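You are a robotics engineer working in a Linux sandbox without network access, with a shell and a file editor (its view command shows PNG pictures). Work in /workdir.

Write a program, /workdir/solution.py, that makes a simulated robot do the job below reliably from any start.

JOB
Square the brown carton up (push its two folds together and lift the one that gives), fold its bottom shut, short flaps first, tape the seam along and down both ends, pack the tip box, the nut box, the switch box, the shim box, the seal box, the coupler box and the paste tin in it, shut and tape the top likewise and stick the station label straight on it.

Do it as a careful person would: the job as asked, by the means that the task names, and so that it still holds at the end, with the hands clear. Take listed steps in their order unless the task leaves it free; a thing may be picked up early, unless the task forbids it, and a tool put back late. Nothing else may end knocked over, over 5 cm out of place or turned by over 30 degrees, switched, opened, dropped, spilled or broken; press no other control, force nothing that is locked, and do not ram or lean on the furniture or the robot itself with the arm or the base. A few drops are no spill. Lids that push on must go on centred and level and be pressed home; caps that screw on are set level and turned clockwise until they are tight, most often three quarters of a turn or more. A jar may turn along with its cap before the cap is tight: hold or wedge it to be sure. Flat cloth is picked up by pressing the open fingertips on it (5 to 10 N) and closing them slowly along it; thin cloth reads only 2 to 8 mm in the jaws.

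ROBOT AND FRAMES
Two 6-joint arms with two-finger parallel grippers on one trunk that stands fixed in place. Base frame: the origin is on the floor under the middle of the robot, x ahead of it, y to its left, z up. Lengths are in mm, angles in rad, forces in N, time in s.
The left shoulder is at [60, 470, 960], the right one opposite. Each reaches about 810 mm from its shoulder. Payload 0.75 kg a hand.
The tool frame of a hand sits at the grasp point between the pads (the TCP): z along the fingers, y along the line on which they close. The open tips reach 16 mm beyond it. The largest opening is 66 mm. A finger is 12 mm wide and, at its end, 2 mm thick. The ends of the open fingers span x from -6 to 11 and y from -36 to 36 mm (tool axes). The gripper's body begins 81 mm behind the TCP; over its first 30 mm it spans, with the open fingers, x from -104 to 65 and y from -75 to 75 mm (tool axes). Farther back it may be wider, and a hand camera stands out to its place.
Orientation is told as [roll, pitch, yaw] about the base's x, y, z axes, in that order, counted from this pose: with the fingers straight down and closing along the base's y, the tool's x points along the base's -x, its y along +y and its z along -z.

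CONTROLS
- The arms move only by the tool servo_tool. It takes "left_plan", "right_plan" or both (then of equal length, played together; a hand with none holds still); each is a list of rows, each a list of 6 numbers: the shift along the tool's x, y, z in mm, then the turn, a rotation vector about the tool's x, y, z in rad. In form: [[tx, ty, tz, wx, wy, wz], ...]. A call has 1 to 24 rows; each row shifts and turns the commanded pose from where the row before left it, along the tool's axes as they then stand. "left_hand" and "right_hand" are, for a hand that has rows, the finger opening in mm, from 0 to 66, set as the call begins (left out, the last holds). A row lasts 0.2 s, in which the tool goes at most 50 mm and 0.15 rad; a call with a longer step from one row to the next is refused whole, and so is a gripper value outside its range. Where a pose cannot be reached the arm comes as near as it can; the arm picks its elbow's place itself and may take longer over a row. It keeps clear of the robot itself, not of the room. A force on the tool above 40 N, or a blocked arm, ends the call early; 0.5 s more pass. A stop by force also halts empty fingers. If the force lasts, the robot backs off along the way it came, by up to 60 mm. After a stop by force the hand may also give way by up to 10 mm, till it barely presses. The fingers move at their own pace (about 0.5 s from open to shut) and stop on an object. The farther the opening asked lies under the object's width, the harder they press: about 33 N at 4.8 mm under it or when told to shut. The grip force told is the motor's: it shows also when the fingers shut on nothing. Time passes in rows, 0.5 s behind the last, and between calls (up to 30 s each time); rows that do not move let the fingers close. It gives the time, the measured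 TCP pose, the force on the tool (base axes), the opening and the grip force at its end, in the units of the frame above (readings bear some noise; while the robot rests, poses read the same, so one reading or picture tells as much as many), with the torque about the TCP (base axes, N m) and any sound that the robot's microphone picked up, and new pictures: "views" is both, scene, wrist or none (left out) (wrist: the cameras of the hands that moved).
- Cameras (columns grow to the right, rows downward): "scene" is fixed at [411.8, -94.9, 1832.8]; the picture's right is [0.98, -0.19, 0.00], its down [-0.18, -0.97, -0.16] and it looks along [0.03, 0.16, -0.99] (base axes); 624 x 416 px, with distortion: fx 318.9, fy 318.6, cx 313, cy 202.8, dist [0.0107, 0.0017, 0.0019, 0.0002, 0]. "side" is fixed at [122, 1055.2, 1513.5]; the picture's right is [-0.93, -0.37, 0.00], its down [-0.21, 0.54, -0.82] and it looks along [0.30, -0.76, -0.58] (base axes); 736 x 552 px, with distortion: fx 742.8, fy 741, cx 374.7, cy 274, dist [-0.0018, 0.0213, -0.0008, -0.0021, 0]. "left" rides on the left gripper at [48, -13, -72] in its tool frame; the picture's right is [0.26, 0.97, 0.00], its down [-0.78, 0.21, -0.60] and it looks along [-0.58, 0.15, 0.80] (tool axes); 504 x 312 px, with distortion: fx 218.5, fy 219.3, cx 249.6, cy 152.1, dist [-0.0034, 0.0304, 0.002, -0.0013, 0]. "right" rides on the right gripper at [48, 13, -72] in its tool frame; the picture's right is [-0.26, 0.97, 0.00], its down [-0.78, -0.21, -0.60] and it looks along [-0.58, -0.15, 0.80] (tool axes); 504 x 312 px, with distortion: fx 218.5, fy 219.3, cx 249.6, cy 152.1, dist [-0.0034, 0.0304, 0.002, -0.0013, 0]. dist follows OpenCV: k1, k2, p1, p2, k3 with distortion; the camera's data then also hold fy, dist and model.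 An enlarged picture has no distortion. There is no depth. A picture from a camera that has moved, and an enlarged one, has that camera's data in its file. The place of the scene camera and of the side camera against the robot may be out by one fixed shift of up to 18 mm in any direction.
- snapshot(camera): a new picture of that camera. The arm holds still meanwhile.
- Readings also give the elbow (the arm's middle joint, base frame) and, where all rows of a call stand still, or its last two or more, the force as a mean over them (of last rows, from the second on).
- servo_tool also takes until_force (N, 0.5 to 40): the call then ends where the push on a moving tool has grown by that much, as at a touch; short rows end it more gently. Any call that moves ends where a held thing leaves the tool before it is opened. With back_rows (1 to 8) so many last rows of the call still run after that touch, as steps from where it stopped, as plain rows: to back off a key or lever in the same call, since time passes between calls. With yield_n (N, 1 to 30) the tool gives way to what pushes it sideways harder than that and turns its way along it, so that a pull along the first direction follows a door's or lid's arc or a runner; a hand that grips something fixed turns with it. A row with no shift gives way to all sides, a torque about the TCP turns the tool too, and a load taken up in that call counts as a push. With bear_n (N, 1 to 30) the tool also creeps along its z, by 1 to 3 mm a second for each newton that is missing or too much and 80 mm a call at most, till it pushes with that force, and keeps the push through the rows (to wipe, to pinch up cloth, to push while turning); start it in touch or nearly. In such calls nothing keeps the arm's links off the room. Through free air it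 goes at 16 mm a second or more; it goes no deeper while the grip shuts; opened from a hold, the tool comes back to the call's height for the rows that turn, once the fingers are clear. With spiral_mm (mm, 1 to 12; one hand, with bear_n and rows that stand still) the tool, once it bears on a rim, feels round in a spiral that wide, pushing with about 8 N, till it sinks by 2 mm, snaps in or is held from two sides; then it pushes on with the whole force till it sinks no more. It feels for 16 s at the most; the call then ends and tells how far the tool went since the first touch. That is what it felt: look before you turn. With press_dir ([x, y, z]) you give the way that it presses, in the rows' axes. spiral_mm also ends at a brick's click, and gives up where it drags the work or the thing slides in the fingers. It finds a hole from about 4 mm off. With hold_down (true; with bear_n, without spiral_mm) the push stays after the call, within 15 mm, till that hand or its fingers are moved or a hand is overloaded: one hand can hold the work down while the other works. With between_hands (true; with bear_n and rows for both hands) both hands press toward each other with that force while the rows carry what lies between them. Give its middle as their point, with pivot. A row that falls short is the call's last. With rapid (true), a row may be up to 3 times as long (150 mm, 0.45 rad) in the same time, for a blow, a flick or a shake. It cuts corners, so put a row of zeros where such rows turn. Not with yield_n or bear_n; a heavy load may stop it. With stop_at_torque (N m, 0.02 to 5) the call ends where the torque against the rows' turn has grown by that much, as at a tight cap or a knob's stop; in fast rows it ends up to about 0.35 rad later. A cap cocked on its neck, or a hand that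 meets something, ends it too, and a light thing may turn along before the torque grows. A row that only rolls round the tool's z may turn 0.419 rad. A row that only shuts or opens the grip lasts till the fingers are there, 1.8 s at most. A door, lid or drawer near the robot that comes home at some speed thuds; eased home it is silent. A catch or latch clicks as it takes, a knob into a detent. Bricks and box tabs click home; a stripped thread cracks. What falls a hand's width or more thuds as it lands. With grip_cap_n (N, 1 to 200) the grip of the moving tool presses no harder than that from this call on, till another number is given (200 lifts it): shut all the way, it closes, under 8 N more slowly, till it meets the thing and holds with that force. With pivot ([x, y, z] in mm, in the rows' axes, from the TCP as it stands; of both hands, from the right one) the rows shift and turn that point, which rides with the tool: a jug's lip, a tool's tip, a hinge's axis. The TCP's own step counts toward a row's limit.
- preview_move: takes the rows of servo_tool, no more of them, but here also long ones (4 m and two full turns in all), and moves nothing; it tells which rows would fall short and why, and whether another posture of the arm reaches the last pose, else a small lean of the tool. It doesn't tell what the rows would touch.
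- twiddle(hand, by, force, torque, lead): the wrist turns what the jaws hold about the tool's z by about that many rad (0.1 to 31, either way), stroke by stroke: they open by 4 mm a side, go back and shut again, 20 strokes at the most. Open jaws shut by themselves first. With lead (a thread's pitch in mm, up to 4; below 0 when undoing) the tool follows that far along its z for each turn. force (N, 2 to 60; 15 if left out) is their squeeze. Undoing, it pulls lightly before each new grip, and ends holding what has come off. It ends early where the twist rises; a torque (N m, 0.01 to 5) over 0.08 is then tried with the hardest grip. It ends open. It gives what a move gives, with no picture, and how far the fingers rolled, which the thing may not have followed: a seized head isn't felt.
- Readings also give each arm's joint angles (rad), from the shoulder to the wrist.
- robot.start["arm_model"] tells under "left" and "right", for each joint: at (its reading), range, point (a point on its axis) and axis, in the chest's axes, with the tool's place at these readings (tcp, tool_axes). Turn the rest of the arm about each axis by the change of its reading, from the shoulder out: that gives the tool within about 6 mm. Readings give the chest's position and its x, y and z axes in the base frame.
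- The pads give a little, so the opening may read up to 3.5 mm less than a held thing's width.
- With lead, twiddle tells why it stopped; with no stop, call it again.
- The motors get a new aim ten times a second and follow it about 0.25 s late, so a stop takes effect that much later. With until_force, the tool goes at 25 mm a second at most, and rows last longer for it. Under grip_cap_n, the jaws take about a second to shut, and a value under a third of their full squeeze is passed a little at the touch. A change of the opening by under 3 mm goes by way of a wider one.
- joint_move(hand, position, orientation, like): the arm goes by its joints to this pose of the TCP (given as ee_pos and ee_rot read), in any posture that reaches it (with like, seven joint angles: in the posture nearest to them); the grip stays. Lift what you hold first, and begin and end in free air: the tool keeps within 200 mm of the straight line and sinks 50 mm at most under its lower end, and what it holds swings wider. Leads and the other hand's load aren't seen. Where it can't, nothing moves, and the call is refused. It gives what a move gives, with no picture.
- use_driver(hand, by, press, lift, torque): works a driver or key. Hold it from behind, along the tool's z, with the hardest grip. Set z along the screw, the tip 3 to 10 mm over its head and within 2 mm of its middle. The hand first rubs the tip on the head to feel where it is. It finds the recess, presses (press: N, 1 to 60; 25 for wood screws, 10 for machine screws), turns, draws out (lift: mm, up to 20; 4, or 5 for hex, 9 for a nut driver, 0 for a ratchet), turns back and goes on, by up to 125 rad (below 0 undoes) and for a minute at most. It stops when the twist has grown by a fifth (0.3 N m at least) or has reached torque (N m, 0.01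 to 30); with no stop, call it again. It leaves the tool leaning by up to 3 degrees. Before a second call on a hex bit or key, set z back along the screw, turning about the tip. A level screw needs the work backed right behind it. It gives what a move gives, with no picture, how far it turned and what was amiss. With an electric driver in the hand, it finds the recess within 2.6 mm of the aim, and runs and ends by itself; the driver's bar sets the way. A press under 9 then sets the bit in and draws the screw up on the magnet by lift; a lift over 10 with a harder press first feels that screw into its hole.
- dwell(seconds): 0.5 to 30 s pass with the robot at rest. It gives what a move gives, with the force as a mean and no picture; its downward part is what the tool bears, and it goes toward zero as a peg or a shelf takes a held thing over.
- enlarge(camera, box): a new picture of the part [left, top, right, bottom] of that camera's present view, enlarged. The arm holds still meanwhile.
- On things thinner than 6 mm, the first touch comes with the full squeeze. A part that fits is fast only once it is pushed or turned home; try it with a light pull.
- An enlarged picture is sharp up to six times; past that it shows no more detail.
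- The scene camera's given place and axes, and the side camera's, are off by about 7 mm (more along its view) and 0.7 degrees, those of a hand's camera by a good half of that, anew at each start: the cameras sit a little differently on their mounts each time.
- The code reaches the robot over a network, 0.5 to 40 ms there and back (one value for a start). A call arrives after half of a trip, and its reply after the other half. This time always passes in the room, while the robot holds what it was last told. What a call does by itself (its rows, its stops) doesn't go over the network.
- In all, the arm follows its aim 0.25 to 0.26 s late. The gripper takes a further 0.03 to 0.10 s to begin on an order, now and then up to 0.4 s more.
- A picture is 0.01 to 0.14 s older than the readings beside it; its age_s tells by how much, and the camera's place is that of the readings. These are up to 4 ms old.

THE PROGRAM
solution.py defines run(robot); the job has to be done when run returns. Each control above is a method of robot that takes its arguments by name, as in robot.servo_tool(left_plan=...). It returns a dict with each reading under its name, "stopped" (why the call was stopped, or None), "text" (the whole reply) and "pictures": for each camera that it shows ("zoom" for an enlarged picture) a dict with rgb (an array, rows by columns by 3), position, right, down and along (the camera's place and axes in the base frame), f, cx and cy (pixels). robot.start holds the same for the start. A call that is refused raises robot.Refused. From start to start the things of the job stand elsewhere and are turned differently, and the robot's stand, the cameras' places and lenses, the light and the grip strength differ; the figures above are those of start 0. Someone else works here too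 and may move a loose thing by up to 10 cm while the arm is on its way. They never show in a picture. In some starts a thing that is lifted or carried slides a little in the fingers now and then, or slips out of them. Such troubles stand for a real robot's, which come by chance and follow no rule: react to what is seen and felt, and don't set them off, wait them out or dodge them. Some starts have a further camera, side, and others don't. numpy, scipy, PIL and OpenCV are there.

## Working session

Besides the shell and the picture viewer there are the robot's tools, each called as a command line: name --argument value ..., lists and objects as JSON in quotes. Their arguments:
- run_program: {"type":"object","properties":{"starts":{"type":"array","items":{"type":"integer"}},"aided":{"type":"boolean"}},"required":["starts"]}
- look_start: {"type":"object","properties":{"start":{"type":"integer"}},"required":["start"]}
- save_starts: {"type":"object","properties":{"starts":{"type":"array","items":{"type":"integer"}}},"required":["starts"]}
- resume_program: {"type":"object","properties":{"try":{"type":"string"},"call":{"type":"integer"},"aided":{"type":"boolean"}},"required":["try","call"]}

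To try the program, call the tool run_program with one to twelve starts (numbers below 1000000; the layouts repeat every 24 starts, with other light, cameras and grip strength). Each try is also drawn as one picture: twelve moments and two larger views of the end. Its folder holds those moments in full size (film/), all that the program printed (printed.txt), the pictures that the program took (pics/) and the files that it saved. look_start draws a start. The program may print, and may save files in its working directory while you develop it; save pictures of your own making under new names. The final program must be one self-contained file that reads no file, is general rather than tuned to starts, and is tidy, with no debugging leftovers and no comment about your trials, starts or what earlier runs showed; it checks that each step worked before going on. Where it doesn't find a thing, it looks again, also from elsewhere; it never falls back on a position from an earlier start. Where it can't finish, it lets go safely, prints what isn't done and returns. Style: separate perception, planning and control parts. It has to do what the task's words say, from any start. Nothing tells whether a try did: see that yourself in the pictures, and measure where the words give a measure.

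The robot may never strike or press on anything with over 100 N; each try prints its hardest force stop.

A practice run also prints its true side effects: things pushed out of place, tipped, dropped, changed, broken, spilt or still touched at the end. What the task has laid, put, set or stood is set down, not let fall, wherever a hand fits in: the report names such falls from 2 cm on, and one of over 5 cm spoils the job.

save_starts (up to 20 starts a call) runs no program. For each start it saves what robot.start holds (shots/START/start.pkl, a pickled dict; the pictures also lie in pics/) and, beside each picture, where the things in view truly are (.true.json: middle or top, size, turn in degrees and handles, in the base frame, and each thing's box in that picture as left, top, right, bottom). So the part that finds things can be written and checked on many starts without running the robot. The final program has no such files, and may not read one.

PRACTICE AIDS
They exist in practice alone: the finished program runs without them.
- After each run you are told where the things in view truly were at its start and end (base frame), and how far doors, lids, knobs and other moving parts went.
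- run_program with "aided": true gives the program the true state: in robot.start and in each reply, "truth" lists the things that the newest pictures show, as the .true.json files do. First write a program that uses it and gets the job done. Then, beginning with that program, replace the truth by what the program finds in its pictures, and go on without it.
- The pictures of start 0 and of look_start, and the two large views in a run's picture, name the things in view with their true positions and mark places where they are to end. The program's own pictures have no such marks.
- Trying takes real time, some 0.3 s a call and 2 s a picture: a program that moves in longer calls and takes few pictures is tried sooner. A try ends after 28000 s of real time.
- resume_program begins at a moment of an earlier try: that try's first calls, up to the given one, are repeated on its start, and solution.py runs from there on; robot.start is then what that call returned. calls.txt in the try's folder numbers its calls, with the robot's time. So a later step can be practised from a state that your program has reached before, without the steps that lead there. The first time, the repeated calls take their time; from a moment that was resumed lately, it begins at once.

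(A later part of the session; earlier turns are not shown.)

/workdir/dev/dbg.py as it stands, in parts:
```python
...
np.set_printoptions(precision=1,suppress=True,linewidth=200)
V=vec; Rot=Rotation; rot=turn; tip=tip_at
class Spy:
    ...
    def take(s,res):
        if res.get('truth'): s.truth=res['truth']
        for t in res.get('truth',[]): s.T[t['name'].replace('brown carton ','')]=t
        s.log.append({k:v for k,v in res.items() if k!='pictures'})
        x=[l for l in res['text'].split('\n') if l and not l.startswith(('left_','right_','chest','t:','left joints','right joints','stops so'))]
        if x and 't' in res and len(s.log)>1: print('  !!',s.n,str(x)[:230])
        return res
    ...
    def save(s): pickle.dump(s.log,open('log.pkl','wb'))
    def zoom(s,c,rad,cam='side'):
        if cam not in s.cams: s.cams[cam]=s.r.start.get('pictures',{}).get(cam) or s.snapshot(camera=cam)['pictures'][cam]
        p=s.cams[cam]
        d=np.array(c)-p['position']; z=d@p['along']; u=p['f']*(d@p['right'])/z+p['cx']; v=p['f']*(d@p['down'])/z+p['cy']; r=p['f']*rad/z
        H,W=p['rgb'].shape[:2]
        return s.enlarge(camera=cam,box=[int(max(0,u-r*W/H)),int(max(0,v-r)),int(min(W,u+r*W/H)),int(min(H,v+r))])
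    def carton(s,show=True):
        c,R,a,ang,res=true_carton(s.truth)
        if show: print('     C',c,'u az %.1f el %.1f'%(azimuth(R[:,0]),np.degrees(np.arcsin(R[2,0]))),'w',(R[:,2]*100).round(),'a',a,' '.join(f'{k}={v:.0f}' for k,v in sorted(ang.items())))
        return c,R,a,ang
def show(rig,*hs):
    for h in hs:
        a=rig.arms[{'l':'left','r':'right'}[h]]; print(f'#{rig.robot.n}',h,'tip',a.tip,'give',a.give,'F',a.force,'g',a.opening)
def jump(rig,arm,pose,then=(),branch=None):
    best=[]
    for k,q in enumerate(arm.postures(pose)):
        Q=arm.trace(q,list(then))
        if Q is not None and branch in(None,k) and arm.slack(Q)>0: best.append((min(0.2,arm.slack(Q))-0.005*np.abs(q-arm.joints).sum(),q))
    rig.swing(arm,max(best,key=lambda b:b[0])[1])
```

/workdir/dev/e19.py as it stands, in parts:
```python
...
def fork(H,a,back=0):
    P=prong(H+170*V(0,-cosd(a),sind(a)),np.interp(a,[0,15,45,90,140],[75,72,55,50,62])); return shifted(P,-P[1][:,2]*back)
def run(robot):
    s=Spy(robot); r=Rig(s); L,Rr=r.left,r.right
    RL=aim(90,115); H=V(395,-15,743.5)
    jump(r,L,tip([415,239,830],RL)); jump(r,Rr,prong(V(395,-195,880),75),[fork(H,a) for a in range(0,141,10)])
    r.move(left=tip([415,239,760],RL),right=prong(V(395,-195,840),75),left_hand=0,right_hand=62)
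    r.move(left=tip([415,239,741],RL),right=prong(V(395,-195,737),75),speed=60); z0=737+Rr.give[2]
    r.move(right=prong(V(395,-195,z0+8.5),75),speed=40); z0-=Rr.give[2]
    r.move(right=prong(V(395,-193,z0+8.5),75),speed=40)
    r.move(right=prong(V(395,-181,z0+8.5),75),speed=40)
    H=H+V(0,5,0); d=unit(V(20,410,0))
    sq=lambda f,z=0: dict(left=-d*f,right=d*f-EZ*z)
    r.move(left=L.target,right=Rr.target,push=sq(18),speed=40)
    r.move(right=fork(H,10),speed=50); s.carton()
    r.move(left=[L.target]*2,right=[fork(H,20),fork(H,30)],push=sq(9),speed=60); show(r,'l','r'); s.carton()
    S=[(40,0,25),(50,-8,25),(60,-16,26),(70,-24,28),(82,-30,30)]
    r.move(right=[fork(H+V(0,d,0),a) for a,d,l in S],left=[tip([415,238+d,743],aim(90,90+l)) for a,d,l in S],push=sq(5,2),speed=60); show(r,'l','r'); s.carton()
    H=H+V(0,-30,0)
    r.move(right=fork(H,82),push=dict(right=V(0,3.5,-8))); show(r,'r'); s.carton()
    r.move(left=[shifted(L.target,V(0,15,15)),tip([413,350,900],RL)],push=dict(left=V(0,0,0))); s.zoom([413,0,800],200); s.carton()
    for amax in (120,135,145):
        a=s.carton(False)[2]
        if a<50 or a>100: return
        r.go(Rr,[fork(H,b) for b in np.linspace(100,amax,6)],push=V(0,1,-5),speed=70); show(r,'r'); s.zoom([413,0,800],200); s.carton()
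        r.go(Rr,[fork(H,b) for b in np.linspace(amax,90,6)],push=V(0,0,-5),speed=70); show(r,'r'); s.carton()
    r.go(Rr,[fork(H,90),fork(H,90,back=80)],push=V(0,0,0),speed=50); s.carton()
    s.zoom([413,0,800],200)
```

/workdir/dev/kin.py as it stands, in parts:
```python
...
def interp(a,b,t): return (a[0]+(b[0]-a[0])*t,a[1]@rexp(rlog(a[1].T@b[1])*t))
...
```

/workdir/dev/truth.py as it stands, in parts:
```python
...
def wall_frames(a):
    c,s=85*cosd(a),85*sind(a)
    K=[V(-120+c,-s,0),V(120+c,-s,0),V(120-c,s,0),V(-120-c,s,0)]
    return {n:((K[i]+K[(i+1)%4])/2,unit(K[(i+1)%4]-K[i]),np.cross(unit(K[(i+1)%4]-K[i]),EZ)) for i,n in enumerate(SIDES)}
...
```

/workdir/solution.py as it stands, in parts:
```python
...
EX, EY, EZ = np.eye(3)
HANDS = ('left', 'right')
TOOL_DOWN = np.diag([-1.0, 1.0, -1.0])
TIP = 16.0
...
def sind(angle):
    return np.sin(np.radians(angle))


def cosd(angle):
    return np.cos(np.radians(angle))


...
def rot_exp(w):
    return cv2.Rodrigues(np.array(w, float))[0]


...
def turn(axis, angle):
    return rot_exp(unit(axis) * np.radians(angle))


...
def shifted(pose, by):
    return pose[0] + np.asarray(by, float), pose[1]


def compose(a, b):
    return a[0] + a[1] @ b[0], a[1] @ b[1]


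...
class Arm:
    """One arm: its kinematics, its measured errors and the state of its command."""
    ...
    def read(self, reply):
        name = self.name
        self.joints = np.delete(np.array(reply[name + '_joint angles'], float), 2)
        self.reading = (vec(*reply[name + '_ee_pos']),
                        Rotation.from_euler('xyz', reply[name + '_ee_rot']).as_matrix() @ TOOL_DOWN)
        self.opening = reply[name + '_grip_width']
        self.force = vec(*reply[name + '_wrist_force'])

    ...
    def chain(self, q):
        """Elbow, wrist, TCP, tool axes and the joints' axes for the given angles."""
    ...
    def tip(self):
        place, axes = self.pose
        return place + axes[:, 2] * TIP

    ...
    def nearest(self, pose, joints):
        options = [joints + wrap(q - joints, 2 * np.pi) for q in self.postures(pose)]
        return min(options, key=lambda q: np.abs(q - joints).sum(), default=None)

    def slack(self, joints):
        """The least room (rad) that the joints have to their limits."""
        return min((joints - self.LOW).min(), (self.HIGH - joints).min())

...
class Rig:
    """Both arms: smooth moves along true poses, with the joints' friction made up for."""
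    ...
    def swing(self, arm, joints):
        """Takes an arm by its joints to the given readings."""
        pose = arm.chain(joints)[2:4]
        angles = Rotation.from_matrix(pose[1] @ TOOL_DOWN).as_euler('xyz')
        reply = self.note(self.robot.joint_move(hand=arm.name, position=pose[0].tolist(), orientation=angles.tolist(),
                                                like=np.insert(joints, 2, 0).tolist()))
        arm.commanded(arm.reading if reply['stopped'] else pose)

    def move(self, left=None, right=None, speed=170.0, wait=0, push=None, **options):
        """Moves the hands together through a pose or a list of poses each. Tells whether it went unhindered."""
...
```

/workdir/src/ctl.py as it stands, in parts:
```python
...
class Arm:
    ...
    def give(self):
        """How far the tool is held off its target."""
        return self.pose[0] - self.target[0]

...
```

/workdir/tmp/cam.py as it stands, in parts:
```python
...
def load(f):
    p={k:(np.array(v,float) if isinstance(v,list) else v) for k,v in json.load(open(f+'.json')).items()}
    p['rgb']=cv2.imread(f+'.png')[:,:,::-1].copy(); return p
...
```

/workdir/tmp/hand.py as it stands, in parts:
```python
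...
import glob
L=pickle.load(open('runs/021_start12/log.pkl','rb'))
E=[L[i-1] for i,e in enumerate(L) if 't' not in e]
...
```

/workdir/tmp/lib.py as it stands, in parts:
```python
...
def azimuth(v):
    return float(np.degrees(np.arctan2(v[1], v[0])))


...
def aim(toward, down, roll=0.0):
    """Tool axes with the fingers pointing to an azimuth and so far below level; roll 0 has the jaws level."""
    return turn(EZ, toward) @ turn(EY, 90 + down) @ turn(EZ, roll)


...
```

View /workdir/tmp/a.png

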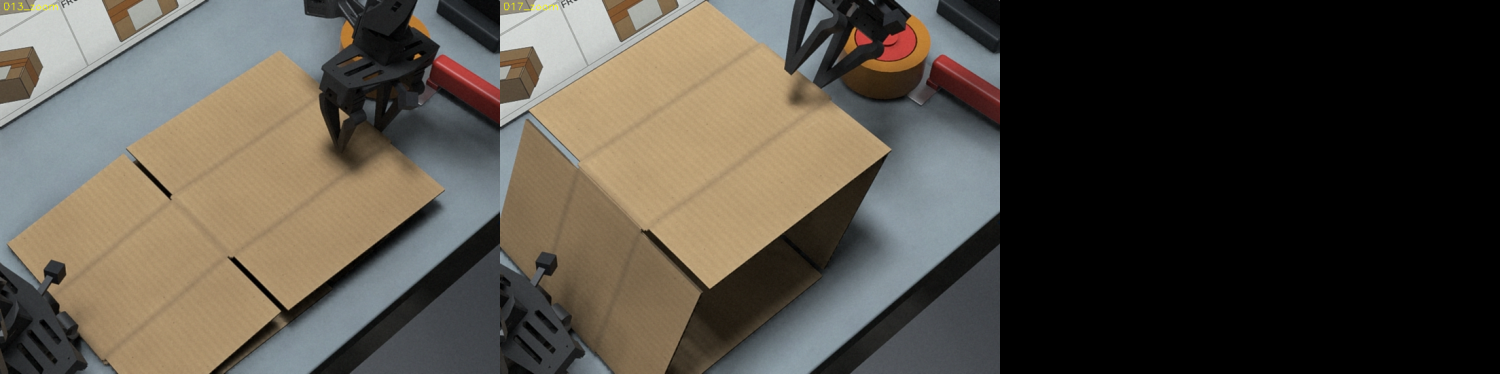

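```bash
cd /workdir; cat > dry <<'EOF'
#!/usr/bin/env python3
# kinematic dry run of solution.py: dry [start | run_dir(with log.pkl; starts from its last entry)]
import sys,pickle,json,numpy as np,os
G={'DRY':True}; exec(compile(open('solution.py').read(),'solution.py','exec'),G); globals().update({k:G[k] for k in('Arm','Rotation','TOOL_DOWN','rot_exp')})
arg=sys.argv[1] if len(sys.argv)>1 else '13'
st=pickle.load(open(f'shots/{arg.split("start")[-1]}/start.pkl','rb')); st['truth']=json.load(open(f'shots/{arg.split("start")[-1]}/pics/000_scene.true.json'))['things']
if 'run' in arg:
    for e in pickle.load(open(arg+'/log.pkl','rb')): st.update(e)
os.chdir('tmp')
class Fake:
    class Refused(Exception): pass
    def __init__(s):
        s.start=st; s.A={h:Arm(h) for h in('left','right')}; s.t=0
        for a in s.A.values(): a.read(st)
    def rep(s):
        r=dict(st,text='',stopped=None,t=s.t)
        for h,a in s.A.items():
            p,R=a.chain(a.joints)[2:4]; r.update({h+'_joint angles':np.insert(a.joints,2,0),h+'_ee_pos':p,h+'_ee_rot':Rotation.from_matrix(R@TOOL_DOWN).as_euler('xyz'),h+'_grip_width':a.opening})
        return r
    def joint_move(s,hand,like,**k): s.A[hand].joints=np.delete(like,2); s.t+=2; return s.rep()
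    def servo_tool(s,**k):
        for h,a in s.A.items():
            a.opening=k.get(h+'_hand',a.opening); p,R=a.chain(a.joints)[2:4]
            for row in k.get(h+'_plan',[]):
                p,R=p+R@row[:3],R@rot_exp(row[3:]); q=a.nearest((p,R),a.joints)
                if q is None or a.slack(q)<0: raise Exception(f'limit {h} {p} {q}')
                if np.abs(q-a.joints).max()>0.6: print('FAST JOINT',h,p,q-a.joints)
                a.joints=q; n=len(k[h+'_plan'])
        s.t+=0.5+0.2*n; return s.rep()
    def dwell(s,**k): return s.rep()
    def snapshot(s,**k): return s.rep()
    def enlarge(s,**k): return dict(text='',pictures={'zoom':st['pictures']['scene']})
f=Fake(); pr=print; G['print']=lambda *a,**k:(pr(*a) if len(sys.argv)>2 else None); G['run'](f); print('dry ok, t=%.0f'%f.t)
EOF
chmod +x dry; sed -i 's/        return c,R,a,ang$/        return c,R,(90 if "DRY" in globals() else a),ang/' dev/dbg.py
sed -i 's/\[75,72,55,50,62\]/[75,72,55,45,45]/; s/\[fork(H,a) for a in range(0,141,10)\]/[fork(H-EY*25,a) for a in range(0,141,10)]/' dev/e19.py; echo "    s.save()" >> dev/e19.py; ./mx e19.py; ./dry
```

```text
dry ok, t=44
```

run_program --starts '[13]' --aided true

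```text
start 13: the program ran to its end; ended at 44 s after 25 calls; force stops 0; side effects: none; picture: runs/030_start13/film.png
truly, at the start (base frame, mm): brown carton middle [413.0, 105.0, 742.0], turned -90.0 degrees; tip box middle [298.0, 305.0, 756.0], turned -87.0 degrees; brown carton inside top [368.0, 105.0, 828.0], turned -90.0 degrees; nut box middle [298.0, 410.0, 758.0], turned -94.0 degrees; switch box middle [378.0, 305.0, 754.0], turned -92.0 degrees; shim box middle [378.0, 410.0, 751.0], turned -85.0 degrees; seal box middle [458.0, 305.0, 755.0], turned -88.0 degrees; coupler box middle [458.0, 410.0, 755.0], turned -93.0 degrees; paste tin middle [538.0, 330.0, 757.0], turned -90.0 degrees; station label middle [403.0, -445.0, 815.0], turned -90.0 degrees; brown carton back bottom flap middle [319.0, -65.0, 752.0], turned to 0.0 degrees (shut 90.0, open 0.0); brown carton front bottom flap middle [319.0, 105.0, 742.0], turned to 0.0 degrees (shut 90.0, open 0.0); brown carton left bottom flap middle [323.0, 140.0, 749.0], turned to 0.0 degrees (shut 90.0, open 0.0); brown carton back wall middle [413.0, -65.0, 752.0], turned to 178.0 degrees (shut 90.0, open 0.0); brown carton left wall middle [413.0, 140.0, 749.0], turned to 2.0 degrees (shut 90.0, open 0.0); brown carton back top flap middle [507.0, -65.0, 752.0], turned to 0.0 degrees (shut 90.0, open 0.0)
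truly, at the end (base frame, mm): brown carton middle [408.0, 69.0, 742.0], turned -90.0 degrees; tip box middle [298.0, 305.0, 756.0], turned -87.0 degrees; brown carton inside top [364.0, 70.0, 828.0], turned -90.0 degrees; nut box middle [298.0, 410.0, 758.0], turned -94.0 degrees; switch box middle [378.0, 305.0, 754.0], turned -92.0 degrees; shim box middle [378.0, 410.0, 751.0], turned -85.0 degrees; seal box middle [458.0, 305.0, 755.0], turned -88.0 degrees; coupler box middle [458.0, 410.0, 755.0], turned -93.0 degrees; paste tin middle [538.0, 330.0, 757.0], turned -90.0 degrees; station label middle [403.0, -445.0, 815.0], turned -90.0 degrees; brown carton back wall middle [408.0, 53.0, 915.0], turned to 95.5 degrees (shut 90.0, open 0.0); brown carton right wall middle [407.0, -60.0, 828.0], turned to 84.5 degrees (shut 90.0, open 0.0); brown carton back bottom flap middle [314.0, 54.0, 915.0], turned to 0.0 degrees (shut 90.0, open 0.0); brown carton right bottom flap middle [317.0, -60.0, 828.0], turned to -0.0 degrees (shut 90.0, open 0.0); brown carton left wall middle [409.0, 183.0, 828.0], turned to 84.5 degrees (shut 90.0, open 0.0); brown carton back top flap middle [502.0, 53.0, 915.0], turned to 0.0 degrees (shut 90.0, open 0.0)
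truly, parts that move: brown carton back bottom flap turns from 90 (shut) to 0 (open) degrees: 0 at the start, 0 to 0 on the way, 0 at the end; brown carton front bottom flap turns from 90 (shut) to 0 (open) degrees: 0 at the start, 0 to 0 on the way, 0 at the end; brown carton left bottom flap turns from 90 (shut) to 0 (open) degrees: 0 at the start, 0 to 0 on the way, -0 at the end; brown carton back wall turns from 90 (shut) to 0 (open) degrees: 178 at the start, 45 to 178 on the way, 95.5 at the end; brown carton left wall turns from 90 (shut) to 0 (open) degrees: 2 at the start, 2 to 135 on the way, 84.5 at the end; brown carton back top flap turns from 90 (shut) to 0 (open) degrees: 0 at the start, 0 to 0 on the way, 0 at the end; brown carton left top flap turns from 90 (shut) to 0 (open) degrees: 0 at the start, 0 to 0 on the way, 0 at the end; brown carton front top flap turns from 90 (shut) to 0 (open) degrees: 0 at the start, 0 to 0 on the way, 0 at the end
     C [413.2  23.6 757.7] u az 89.0 el 0.2 w [100.  -2.  -0.] a 9.400000000000006 bb=0 lb=0 lt=0
#10 l tip [415.7 236.9 742.2] give [ 0.7 -2.1  1.2] F [-3.9 10.7  5.2] g 0.0
#10 r tip [ 394.2 -131.5  841.4] give [-0.8 -1.9 -0.9] F [ 3.2 -6.7  0.9] g 63.1
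     C [414.8  33.4 786.8] u az 89.4 el 0.3 w [100.  -1.   0.] a 30.2 bb=0 bt=0 lb=0 lt=0
#11 l tip [413.6 204.3 742.6] give [-1.3 -3.7 -0.5] F [-1.5  4.   1.8] g 0.0
#11 r tip [390.4 -34.8 935. ] give [-4.6  6.2  1.9] F [-5.3 -6.5  3.5] g 61.9
     C [411.9  67.2 831.3] u az 88.7 el 1.2 w [100.  -2.   0.] a 87.7 bb=0 bt=0 lb=0 lt=0
#12 r tip [390.3 -34.5 934.8] give [-4.7  6.5  1.6] F [1.8 0.4 6.1] g 61.8
     C [411.8  67.  831.1] u az 88.8 el 1.0 w [100.  -2.   0.] a 87.8 bb=0 bt=0 lb=0 lt=0
     C [410.7  67.5 828.3] u az 89.2 el 0.0 w [100.  -1.   0.] a 86.5 bb=0 bt=0 rb=-0 rt=-0
#15 r tip [391.7  68.3 908.6] give [-3.1  1.5 -3.9] F [-6.2 -8.   1.1] g 61.8
     C [411.5 118.7 814.9] u az 89.3 el -0.0 w [100.  -1.   0.] a 122.9 bb=0 bt=0 rb=-0
#17 r tip [393.6 -16.1 935.2] give [-1.3  2.  -0.3] F [6.5 5.7 3.2] g 61.6
     C [410.9  77.2 828.3] u az 89.1 el 0.1 w [100.  -1.   0.] a 93.0 bb=0 bt=0 rb=-0 rt=-0
#18 r tip [395.6 102.3 887.9] give [0.6 0.2 2.3] F [ -6.9 -10.9   5.2] g 61.8
     C [412.5 138.1 803.4] u az 88.9 el -0.1 w [100.  -2.  -0.] a 135.0 bb=0 bt=0 rb=-0
#20 r tip [395.  -17.3 936.1] give [0.1 0.8 0.6] F [7.1 7.5 0.4] g 61.8
     C [407.5  75.9 828.3] u az 88.9 el 0.0 w [100.  -2.  -0.] a 93.3 bb=0 bt=0 rb=-0 rt=-0
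#21 r tip [402.2 122.9 887.7] give [ 6.9  1.3 24.4] F [ -6.6 -11.2  16.9] g 60.8
     C [419.9 159.5 803.4] u az 88.4 el -0.1 w [100.  -3.  -0.] a 135.0 bb=0 lb=-0 rb=-0
#23 r tip [392.3 -14.8 934.8] give [-2.6  3.3 -0.7] F [6.2 6.3 1. ] g 61.6
     C [408.2  76.2 828.3] u az 89.5 el 0.0 w [100.  -1.   0.] a 94.5 bb=0 bt=0 rb=-0 rt=-0
     C [408.1  61.4 828.3] u az 89.5 el -0.1 w [100.  -1.   0.] a 84.5 bb=0 bt=0 rb=-0
```

```bash
cd /workdir; ./sh
```

```text
23:32
runs/030_start13
```

View /workdir/tmp/a.png

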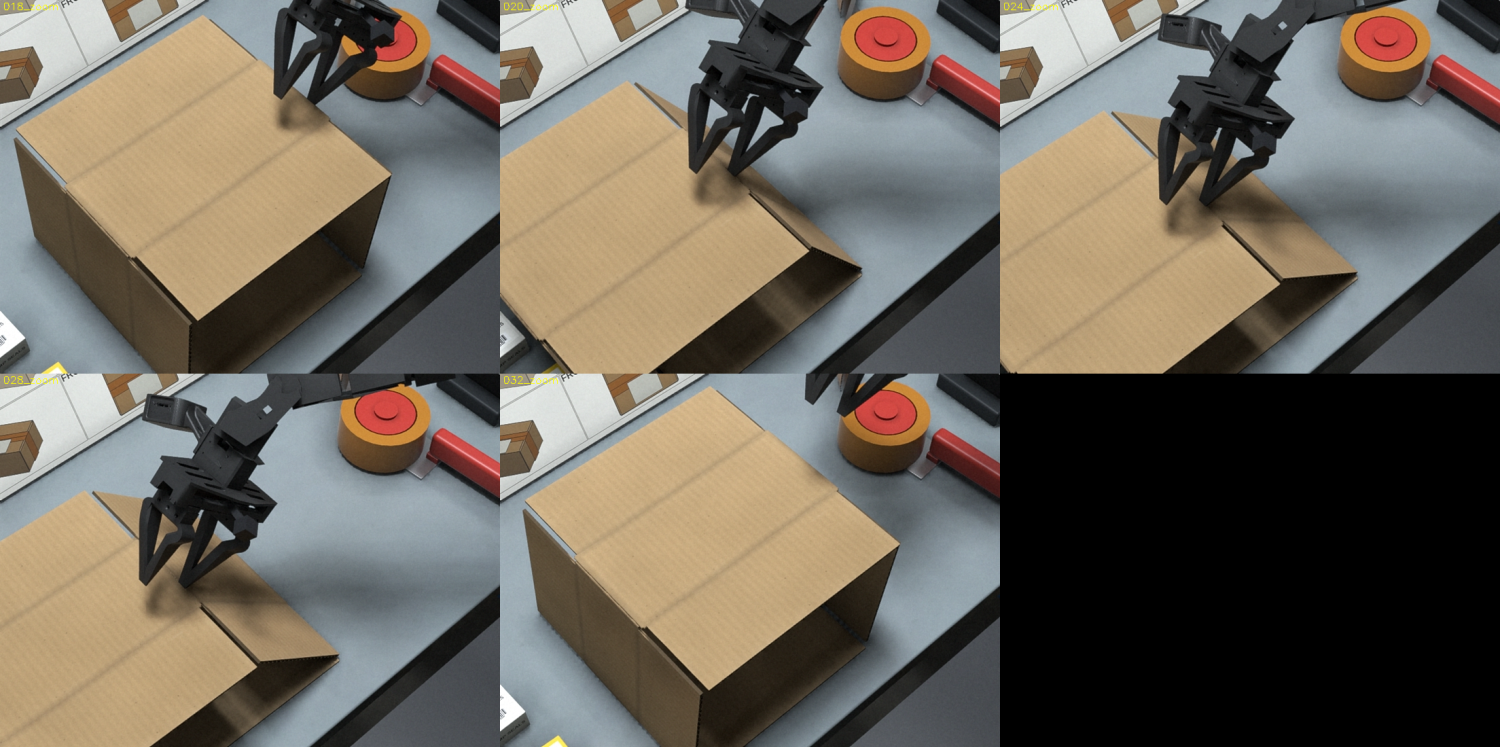

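```bash
cd /workdir
cat >> dev/dbg.py <<'EOF'
def begin(robot):
    s=Spy(robot); r=Rig(s)
    for a in (r.left,r.right): r.swing(a,a.joints)
    return s,r,r.left,r.right
def look(s):
    s.snapshot(camera='scene'); return s.carton()
def given(s,c,R,a):
    return (V(*c),np.array(R,float).T,a,{}) if 'DRY' in globals() else look(s)
EOF
cat > dev/e20.py <<'EOF'
def hold(C,a,k,pitch,off=0,w=-10):
    n=V(k*sind(a),k*cosd(a),0); t=V(0,0,k); z=-n; R=np.column_stack([np.cross(t,z),t,z])
    if R[1,0]>0: R=R@turn(EZ,180)
    return compose(C,tip(V(k*120,0,w)+n*(3.5+off+5.5*sind(abs(pitch))),R@turn(EY,pitch)))
def run(robot):
    s,r,L,Rr=begin(robot); c,R,a,_=given(s,(408,61,828),[EY,EZ,EX],85)
    C=(c,R); up=(V(420,30,925),R); path=[up]+[(up[0],turn(R[:,0],b)@R) for b in (30,60,90)]; path.append((V(420,30,880),path[-1][1]))
    both=lambda Cs,off=0: dict(left=[hold(C,a,1,20,off) for C in Cs],right=[hold(C,a,-1,25,off) for C in Cs])
    P=both([C],20)
    for h in HANDS: jump(r,r.arms[h],shifted(P[h][0],EZ*110),P[h]+both(path)[h])
    r.move(**P,left_hand=50,right_hand=50)
    r.move(**both([C]),speed=50); show(r,'l','r')
    r.move(**both([C]),push=dict(left=-R[:,0]*5,right=R[:,0]*5)); show(r,'l','r'); s.carton()
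    r.move(**both(path[:1])); s.carton()
    r.move(**both(path[1:])); show(r,'l','r'); s.zoom([413,0,860],220); s.carton()
    end=shifted(path[-1],-EZ*4)
    r.move(**both([end]),speed=30); s.carton()
    r.move(**both([end,end],0),push=dict(left=V(0,0,0),right=V(0,0,0)),speed=50)
    r.move(**both([end,shifted(end,EZ*100)],40)); s.zoom([413,0,860],220); s.carton(); s.save()
EOF
./mx e20.py; ./dry runs/030_start13
```

```text
dry ok, t=22
```

resume_program --try "runs/030_start13" --call 25 --aided true

```text
start 13: the program ran to its end; ended at 66 s after 16 calls; force stops 0; side effects: none; picture: runs/031_start13/film.png
truly, at the start (base frame, mm): brown carton middle [413.0, 105.0, 742.0], turned -90.0 degrees; tip box middle [298.0, 305.0, 756.0], turned -87.0 degrees; brown carton inside top [368.0, 105.0, 828.0], turned -90.0 degrees; nut box middle [298.0, 410.0, 758.0], turned -94.0 degrees; switch box middle [378.0, 305.0, 754.0], turned -92.0 degrees; shim box middle [378.0, 410.0, 751.0], turned -85.0 degrees; seal box middle [458.0, 305.0, 755.0], turned -88.0 degrees; coupler box middle [458.0, 410.0, 755.0], turned -93.0 degrees; paste tin middle [538.0, 330.0, 757.0], turned -90.0 degrees; station label middle [403.0, -445.0, 815.0], turned -90.0 degrees; brown carton back bottom flap middle [319.0, -65.0, 752.0], turned to 0.0 degrees (shut 90.0, open 0.0); brown carton front bottom flap middle [319.0, 105.0, 742.0], turned to 0.0 degrees (shut 90.0, open 0.0); brown carton left bottom flap middle [323.0, 140.0, 749.0], turned to 0.0 degrees (shut 90.0, open 0.0); brown carton back wall middle [413.0, -65.0, 752.0], turned to 178.0 degrees (shut 90.0, open 0.0); brown carton left wall middle [413.0, 140.0, 749.0], turned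 to 2.0 degrees (shut 90.0, open 0.0); brown carton back top flap middle [507.0, -65.0, 752.0], turned to 0.0 degrees (shut 90.0, open 0.0)
truly, at the end (base frame, mm): brown carton middle [330.0, 34.0, 876.0], turned -88.0 degrees; tip box middle [298.0, 305.0, 756.0], turned -87.0 degrees; brown carton inside top [417.0, 37.0, 921.0], turned -88.0 degrees; nut box middle [298.0, 410.0, 758.0], turned -94.0 degrees; switch box middle [378.0, 305.0, 754.0], turned -92.0 degrees; shim box middle [378.0, 410.0, 751.0], turned -85.0 degrees; seal box middle [458.0, 305.0, 755.0], turned -88.0 degrees; coupler box middle [458.0, 410.0, 755.0], turned -93.0 degrees; paste tin middle [538.0, 330.0, 757.0], turned -90.0 degrees; station label middle [403.0, -445.0, 815.0], turned -90.0 degrees; brown carton left bottom flap middle [413.0, 148.0, 966.0], turned to 0.0 degrees (shut 90.0, open 0.0); brown carton right bottom flap middle [419.0, -95.0, 966.0], turned to -0.0 degrees (shut 90.0, open 0.0); brown carton left wall middle [413.0, 148.0, 876.0], turned to 83.0 degrees (shut 90.0, open 0.0); brown carton right wall middle [420.0, -95.0, 876.0], turned to 83.0 degrees (shut 90.0, open 0.0); brown carton back bottom flap middle [503.0, 19.0, 970.0], turned to 0.0 degrees (shut 90.0, open 0.0); brown carton front bottom flap middle [330.0, 34.0, 970.0], turned to 0.1 degrees (shut 90.0, open 0.0)
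truly, parts that move: brown carton back bottom flap turns from 90 (shut) to 0 (open) degrees: 0 at the start, 0 to 0 on the way, 0 at the end; brown carton front bottom flap turns from 90 (shut) to 0 (open) degrees: 0 at the start, 0 to 0.1 on the way, 0.1 at the end; brown carton left bottom flap turns from 90 (shut) to 0 (open) degrees: 0 at the start, 0 to 0 on the way, 0 at the end; brown carton back wall turns from 90 (shut) to 0 (open) degrees: 178 at the start, 45 to 178 on the way, 95.5 at the end; brown carton left wall turns from 90 (shut) to 0 (open) degrees: 2 at the start, 2 to 135 on the way, 83 at the end; brown carton back top flap turns from 90 (shut) to 0 (open) degrees: 0 at the start, 0 to 0 on the way, 0 at the end; brown carton left top flap turns from 90 (shut) to 0 (open) degrees: 0 at the start, 0 to 0 on the way, -0 at the end; brown carton front top flap turns from 90 (shut) to 0 (open) degrees: 0 at the start, 0 to 0 on the way, 0 at the end
     C [408.1  61.4 828.3] u az 89.5 el -0.1 w [100.  -1.   0.] a 84.5 bb=0 bt=0 rb=-0
#7 l tip [401.5 189.6 828.3] give [ 2.2  2.8 -0.3] F [-4.9  4.   4.7] g 49.6
#7 r tip [399.1 -66.6 826.5] give [ 1.9 -2.3 -1.4] F [-5.6 -6.3  4.6] g 50.0
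#8 l tip [403.3 189.3 828.4] give [ 4.   2.5 -0.2] F [-5.1  7.1  5. ] g 49.8
#8 r tip [399.8 -66.8 825.3] give [ 2.6 -2.5 -2.6] F [-4.5 -9.5  5.1] g 50.2
     C [412.3  60.5 828. ] u az 89.2 el -0.1 w [100.  -1.  -0.] a 83.7 lb=-0 lt=-0 rb=-0 rt=-0
     C [421.6  30.1 924.1] u az 89.0 el -0.8 w [100.  -2.   1.] a 83.7 lb=-0 lt=-0 rb=-0 rt=-0
#10 l tip [423.  154.6 890.2] give [ 1.6 -0.8  0.4] F [-4.2  6.4  5.1] g 50.2
#10 r tip [419.6 -98.3 888.8] give [ 1.2 -2.6 -1.3] F [-7.5 -7.5  3.1] g 50.2
     C [416.1  26.4 881.8] u az 90.8 el -2.7 w [  -1.   -5. -100.] a 83.3 lb=-0 lt=-0 rb=-0 rt=-0
     C [415.7  26.6 880.5] u az 91.0 el -2.1 w [  -0.   -4. -100.] a 83.2 lb=-0 lt=-0 rb=-0 rt=-0
     C [416.4  26.5 876.2] u az 91.7 el -0.0 w [   0.   -0. -100.] a 83.0 bb=0 fb=0 lb=0 rb=-0
```

```bash
cd /workdir; ./sh
```

```text
23:35
runs/031_start13
```

View /workdir/tmp/a.png

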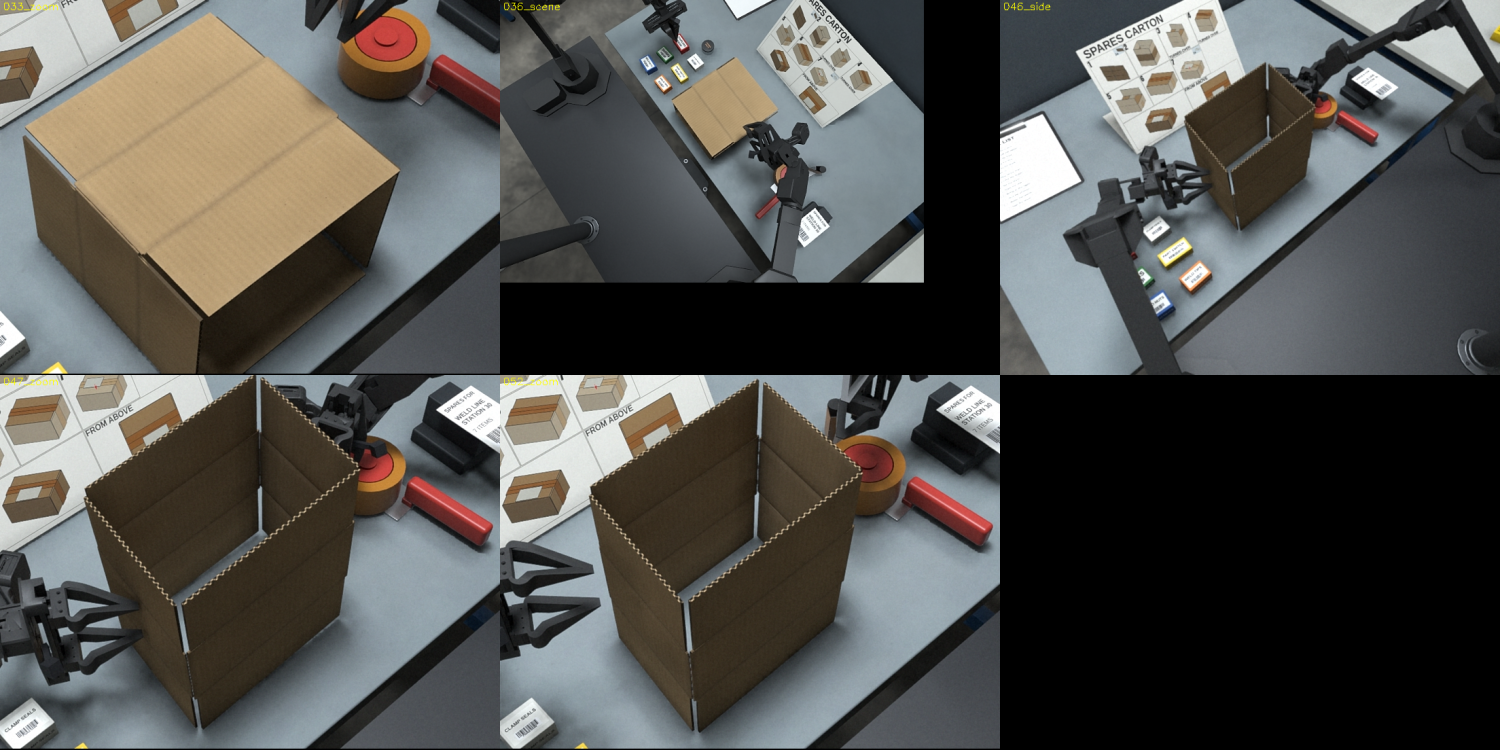

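```bash
cd /workdir; tail -2 runs/031_start13/calls.txt
cat >> dev/dbg.py <<'EOF'
def upright(c,R,a):
    "frames of the four walls of a standing carton: name -> (hinge middle of the upper flap, outward normal)"
    return {n[0]:(c+R@(m+o*1.75)+EZ*(50.5 if n in('front','back') else 47),R@o) for n,(m,d,o) in wall_frames(a).items()}
def onflap(F,f,rho,off=0):
    h,o=F; return h+(EZ*cosd(f)-o*sind(f))*rho+(o*cosd(f)+EZ*sind(f))*(1.75+off)
EOF
cat > dev/e21.py <<'EOF'
def run(robot):
    s,r,L,Rr=begin(robot); c,R,a,_=given(s,(416,26,876),[EY,EX,-EZ],83); F=upright(c,R,a)
    def sp(k,f,off=3): return tip(onflap(F[k],f,55,off),aim(azimuth(-F[k][1]),np.interp(f,[0,90,135],[25,55,68])))
    both=lambda fs,off=3: dict(left=[sp('l',f,off) for f in fs],right=[sp('r',f,off) for f in fs])
    for h in HANDS: jump(r,r.arms[h],both([0],30)[h][0],both(range(0,136,15))[h])
    r.move(**both(range(0,61,15)),left_hand=40,right_hand=40,speed=80); show(r,'l','r'); look(s)
    for fs in ([75,90],[100,110],[120,135]):
        r.move(**both(fs),speed=60); show(r,'l','r'); s.zoom([413,20,900],200); s.carton()
        if L.give[2]>8: break
    r.move(**both([90,60,30,0]),speed=80); s.zoom([413,20,900],200); s.carton(); s.save()
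EOF
./mx e21.py; ./dry runs/031_start13
```

```text
40 65.9 s servo_tool
41 65.9 s enlarge
dry ok, t=19
```

resume_program --try "runs/031_start13" --call 41 --aided true

```text
start 13: the program ran to its end; ended at 78 s after 12 calls; force stops 0; side effects: none; picture: runs/032_start13/film.png
truly, at the start (base frame, mm): brown carton middle [413.0, 105.0, 742.0], turned -90.0 degrees; tip box middle [298.0, 305.0, 756.0], turned -87.0 degrees; brown carton inside top [368.0, 105.0, 828.0], turned -90.0 degrees; nut box middle [298.0, 410.0, 758.0], turned -94.0 degrees; switch box middle [378.0, 305.0, 754.0], turned -92.0 degrees; shim box middle [378.0, 410.0, 751.0], turned -85.0 degrees; seal box middle [458.0, 305.0, 755.0], turned -88.0 degrees; coupler box middle [458.0, 410.0, 755.0], turned -93.0 degrees; paste tin middle [538.0, 330.0, 757.0], turned -90.0 degrees; station label middle [403.0, -445.0, 815.0], turned -90.0 degrees; brown carton back bottom flap middle [319.0, -65.0, 752.0], turned to 0.0 degrees (shut 90.0, open 0.0); brown carton front bottom flap middle [319.0, 105.0, 742.0], turned to 0.0 degrees (shut 90.0, open 0.0); brown carton left bottom flap middle [323.0, 140.0, 749.0], turned to 0.0 degrees (shut 90.0, open 0.0); brown carton back wall middle [413.0, -65.0, 752.0], turned to 178.0 degrees (shut 90.0, open 0.0); brown carton left wall middle [413.0, 140.0, 749.0], turned to 2.0 degrees (shut 90.0, open 0.0); brown carton back top flap middle [507.0, -65.0, 752.0], turned to 0.0 degrees (shut 90.0, open 0.0)
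truly, at the end (base frame, mm): brown carton middle [333.0, 27.0, 876.0], turned -89.0 degrees; tip box middle [298.0, 305.0, 756.0], turned -87.0 degrees; brown carton inside top [420.0, 29.0, 921.0], turned -89.0 degrees; nut box middle [298.0, 410.0, 758.0], turned -94.0 degrees; switch box middle [378.0, 305.0, 754.0], turned -92.0 degrees; shim box middle [378.0, 410.0, 751.0], turned -85.0 degrees; seal box middle [458.0, 305.0, 755.0], turned -88.0 degrees; coupler box middle [458.0, 410.0, 755.0], turned -93.0 degrees; paste tin middle [538.0, 330.0, 757.0], turned -90.0 degrees; station label middle [403.0, -445.0, 815.0], turned -90.0 degrees; brown carton left bottom flap middle [416.0, 117.0, 955.0], turned to 42.3 degrees (shut 90.0, open 0.0); brown carton right bottom flap middle [423.0, -69.0, 955.0], turned to 42.2 degrees (shut 90.0, open 0.0); brown carton left wall middle [417.0, 146.0, 876.0], turned to 86.7 degrees (shut 90.0, open 0.0); brown carton right wall middle [422.0, -98.0, 876.0], turned to 86.7 degrees (shut 90.0, open 0.0); brown carton front bottom flap middle [332.0, 27.0, 970.0], turned to -1.5 degrees (shut 90.0, open 0.0); brown carton back bottom flap middle [508.0, 21.0, 970.0], turned to -1.5 degrees (shut 90.0, open 0.0)
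truly, parts that move: brown carton back bottom flap turns from 90 (shut) to 0 (open) degrees: 0 at the start, -3.3 to 0 on the way, -1.5 at the end; brown carton front bottom flap turns from 90 (shut) to 0 (open) degrees: 0 at the start, -3.1 to 0.1 on the way, -1.5 at the end; brown carton left bottom flap turns from 90 (shut) to 0 (open) degrees: 0 at the start, 0 to 83.9 on the way, 42.3 at the end; brown carton back wall turns from 90 (shut) to 0 (open) degrees: 178 at the start, 95.5 to 178 on the way, 96.3 at the end; brown carton left wall turns from 90 (shut) to 0 (open) degrees: 2 at the start, 2 to 87.6 on the way, 86.7 at the end; brown carton back top flap turns from 90 (shut) to 0 (open) degrees: 0 at the start, 0 to 0 on the way, 0 at the end; brown carton right wall turns from 90 (shut) to 0 (open) degrees: 84.5 at the start, 83 to 87.6 on the way, 86.7 at the end; brown carton right bottom flap turns from 90 (shut) to 0 (open) degrees: -0 at the start, -0 to 83.9 on the way, 42.2 at the end
     C [416.4  26.5 876.2] u az 91.7 el -0.0 w [   0.   -0. -100.] a 83.0 bb=0 fb=0 lb=0 rb=-0
#6 l tip [420.2 112.  960.6] give [10.9  8.9  5.8] F [-4.4  8.7  7.9] g 39.5
#6 r tip [434.1 -56.  961.4] give [ 9.8 -5.9  6.6] F [-7.1 -9.   5.9] g 40.1
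     C [426.3  24.7 876.2] u az 91.2 el -0.0 w [   0.   -0. -100.] a 84.3 bb=-3 fb=-3 lb=48 rb=49
#8 l tip [420.3  97.8 937. ] give [11.9  4.6  9. ] F [-1.4  5.2  8.7] g 39.7
#8 r tip [430.1 -42.  935.4] give [ 5.  -1.8  7.3] F [-7.1 -8.   5.8] g 39.7
     C [424.8  23.9 876.2] u az 90.3 el -0.0 w [  -0.   -0. -100.] a 87.6 bb=-2 fb=-2 lb=84 rb=84
     C [419.7  24.  876.2] u az 91.2 el -0.0 w [  -0.   -0. -100.] a 86.7 bb=-2 fb=-2 lb=42 rb=42
```

```bash
cd /workdir; ./sh '*zoom'
```

```text
23:37
runs/032_start13
```

View /workdir/tmp/a.png

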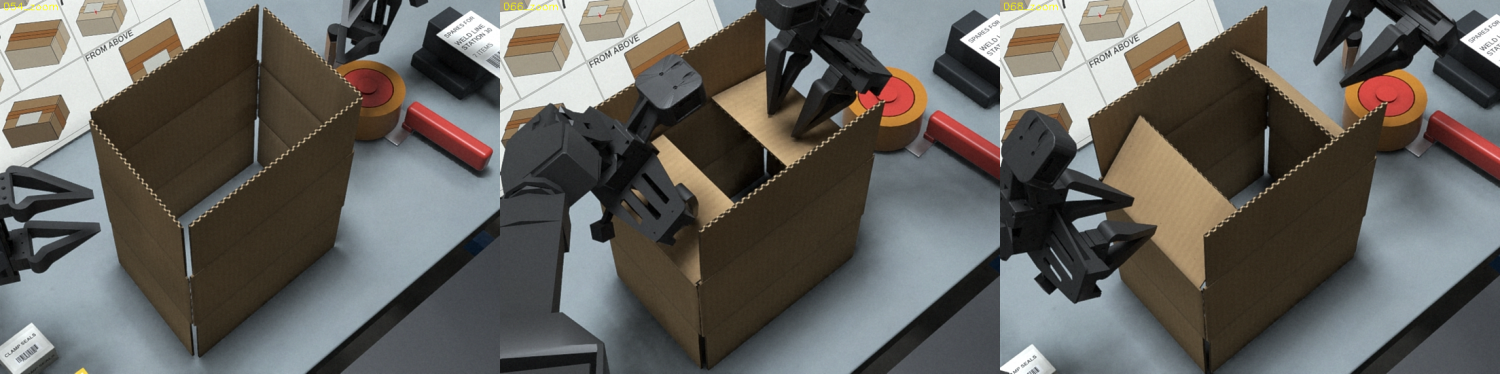

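```bash
cd /workdir; cat > dev/e21.py <<'EOF'
def run(robot):
    s,r,L,Rr=begin(robot); c,R,a,_=given(s,(416,26,876),[EY,EX,-EZ],83); F=upright(c,R,a)
    def sp(k,f,off=3): return tip(onflap(F[k],f,66,off),aim(azimuth(-F[k][1]),np.interp(f,[0,90,135],[25,50,66])))
    both=lambda fs,off=3: dict(left=[sp('l',f,off) for f in fs],right=[sp('r',f,off) for f in fs])
    for h in HANDS: jump(r,r.arms[h],both([0],30)[h][0],both(range(0,136,15))[h])
    r.move(**both(range(0,61,15)),left_hand=40,right_hand=40,speed=80); show(r,'l','r'); look(s)
    for fs in ([75,90],[100,110],[120,135]):
        r.move(**both(fs),speed=60,push=dict(left=-4*EZ,right=-4*EZ)); show(r,'l','r'); s.carton()
        if L.give[2]>12: break
    s.zoom([413,20,900],200)
    r.move(**both([90,60,30,0]),speed=80,push=dict(left=0*EZ,right=0*EZ)); s.zoom([413,20,900],200); s.carton(); s.save()
EOF
./mx e21.py; ./dry runs/031_start13
```

```text
dry ok, t=18
```

resume_program --try "runs/031_start13" --call 41 --aided true

```text
start 13: the program ran to its end; ended at 82 s after 14 calls; force stops 0; side effects: none; picture: runs/033_start13/film.png
truly, at the start (base frame, mm): brown carton middle [413.0, 105.0, 742.0], turned -90.0 degrees; tip box middle [298.0, 305.0, 756.0], turned -87.0 degrees; brown carton inside top [368.0, 105.0, 828.0], turned -90.0 degrees; nut box middle [298.0, 410.0, 758.0], turned -94.0 degrees; switch box middle [378.0, 305.0, 754.0], turned -92.0 degrees; shim box middle [378.0, 410.0, 751.0], turned -85.0 degrees; seal box middle [458.0, 305.0, 755.0], turned -88.0 degrees; coupler box middle [458.0, 410.0, 755.0], turned -93.0 degrees; paste tin middle [538.0, 330.0, 757.0], turned -90.0 degrees; station label middle [403.0, -445.0, 815.0], turned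 -90.0 degrees; brown carton back bottom flap middle [319.0, -65.0, 752.0], turned to 0.0 degrees (shut 90.0, open 0.0); brown carton front bottom flap middle [319.0, 105.0, 742.0], turned to 0.0 degrees (shut 90.0, open 0.0); brown carton left bottom flap middle [323.0, 140.0, 749.0], turned to 0.0 degrees (shut 90.0, open 0.0); brown carton back wall middle [413.0, -65.0, 752.0], turned to 178.0 degrees (shut 90.0, open 0.0); brown carton left wall middle [413.0, 140.0, 749.0], turned to 2.0 degrees (shut 90.0, open 0.0); brown carton back top flap middle [507.0, -65.0, 752.0], turned to 0.0 degrees (shut 90.0, open 0.0)
truly, at the end (base frame, mm): brown carton middle [333.0, 23.0, 876.0], turned -89.0 degrees; tip box middle [298.0, 305.0, 756.0], turned -87.0 degrees; brown carton inside top [420.0, 25.0, 921.0], turned -89.0 degrees; nut box middle [298.0, 410.0, 758.0], turned -94.0 degrees; switch box middle [378.0, 305.0, 754.0], turned -92.0 degrees; shim box middle [378.0, 410.0, 751.0], turned -85.0 degrees; seal box middle [458.0, 305.0, 755.0], turned -88.0 degrees; coupler box middle [458.0, 410.0, 755.0], turned -93.0 degrees; paste tin middle [538.0, 330.0, 757.0], turned -90.0 degrees; station label middle [403.0, -445.0, 815.0], turned -90.0 degrees; brown carton right bottom flap middle [423.0, -59.0, 936.0], turned to 72.2 degrees (shut 90.0, open 0.0); brown carton left bottom flap middle [417.0, 102.0, 935.0], turned to 74.4 degrees (shut 90.0, open 0.0); brown carton left wall middle [417.0, 144.0, 876.0], turned to 87.7 degrees (shut 90.0, open 0.0); brown carton right wall middle [423.0, -100.0, 876.0], turned to 87.7 degrees (shut 90.0, open 0.0); brown carton front bottom flap middle [332.0, 23.0, 970.0], turned to -1.4 degrees (shut 90.0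, open 0.0); brown carton back bottom flap middle [508.0, 21.0, 970.0], turned to -1.5 degrees (shut 90.0, open 0.0)
truly, parts that move: brown carton back bottom flap turns from 90 (shut) to 0 (open) degrees: 0 at the start, -4 to 0 on the way, -1.5 at the end; brown carton front bottom flap turns from 90 (shut) to 0 (open) degrees: 0 at the start, -3.5 to 0.1 on the way, -1.4 at the end; brown carton left bottom flap turns from 90 (shut) to 0 (open) degrees: 0 at the start, 0 to 141.9 on the way, 74.4 at the end; brown carton back wall turns from 90 (shut) to 0 (open) degrees: 178 at the start, 92.3 to 178 on the way, 92.3 at the end; brown carton left wall turns from 90 (shut) to 0 (open) degrees: 2 at the start, 2 to 87.7 on the way, 87.7 at the end; brown carton back top flap turns from 90 (shut) to 0 (open) degrees: 0 at the start, 0 to 0 on the way, 0 at the end; brown carton right bottom flap turns from 90 (shut) to 0 (open) degrees: -0 at the start, -0 to 137.1 on the way, 72.2 at the end; brown carton right wall turns from 90 (shut) to 0 (open) degrees: 83 at the start, 83 to 87.7 on the way, 87.7 at the end
     C [416.4  26.5 876.2] u az 91.7 el -0.0 w [   0.   -0. -100.] a 83.0 bb=0 fb=0 lb=0 rb=-0
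#6 l tip [419.6 102.1 966.9] give [11.2  8.5  6.5] F [-5.4  9.3  5.9] g 39.5
#6 r tip [434.8 -47.2 965.7] give [ 9.6 -6.6  5.3] F [-7.2 -9.8  3.8] g 40.1
     C [425.5  23.2 876.2] u az 91.7 el -0.0 w [   0.   -0. -100.] a 84.4 bb=-4 fb=-4 lb=50 rb=53
#8 l tip [414.5  87.5 928.2] give [7.3 5.1 0.2] F [-2.8  5.6  4. ] g 39.9
#8 r tip [426.8 -32.  927.4] give [ 0.9 -2.5 -0.5] F [-6.4 -7.   1.8] g 39.9
     C [419.8  21.9 876.1] u az 91.4 el -0.0 w [   0.   -0. -100.] a 87.7 bb=-2 fb=-2 lb=96 rb=94
#9 l tip [406.7  81.7 905.2] give [-0.4 -3.1  0.1] F [-5.7  3.2  2.8] g 39.7
#9 r tip [423.5 -29.4 905.9] give [-2.2  2.4  0.8] F [-6.8 -5.1  2.2] g 40.1
     C [419.9  21.9 876.1] u az 91.4 el 0.0 w [  -0.    0. -100.] a 87.7 fb=-2 lb=117 rb=113
#10 l tip [405.1  94.1 880.3] give [-3.2 -4.2  0.5] F [-4.6  2.   2.5] g 39.7
#10 r tip [420.3 -40.6 879.7] give [-4.   4.8 -0.1] F [-6.9 -5.6  1.6] g 40.1
     C [420.   22.  876.2] u az 91.4 el 0.1 w [  -0.    0. -100.] a 87.7 lb=142 lt=-0 rb=137
     C [420.   21.9 876.2] u az 91.4 el 0.0 w [   0.    0. -100.] a 87.7 bb=-2 fb=-1 lb=74 rb=72
```

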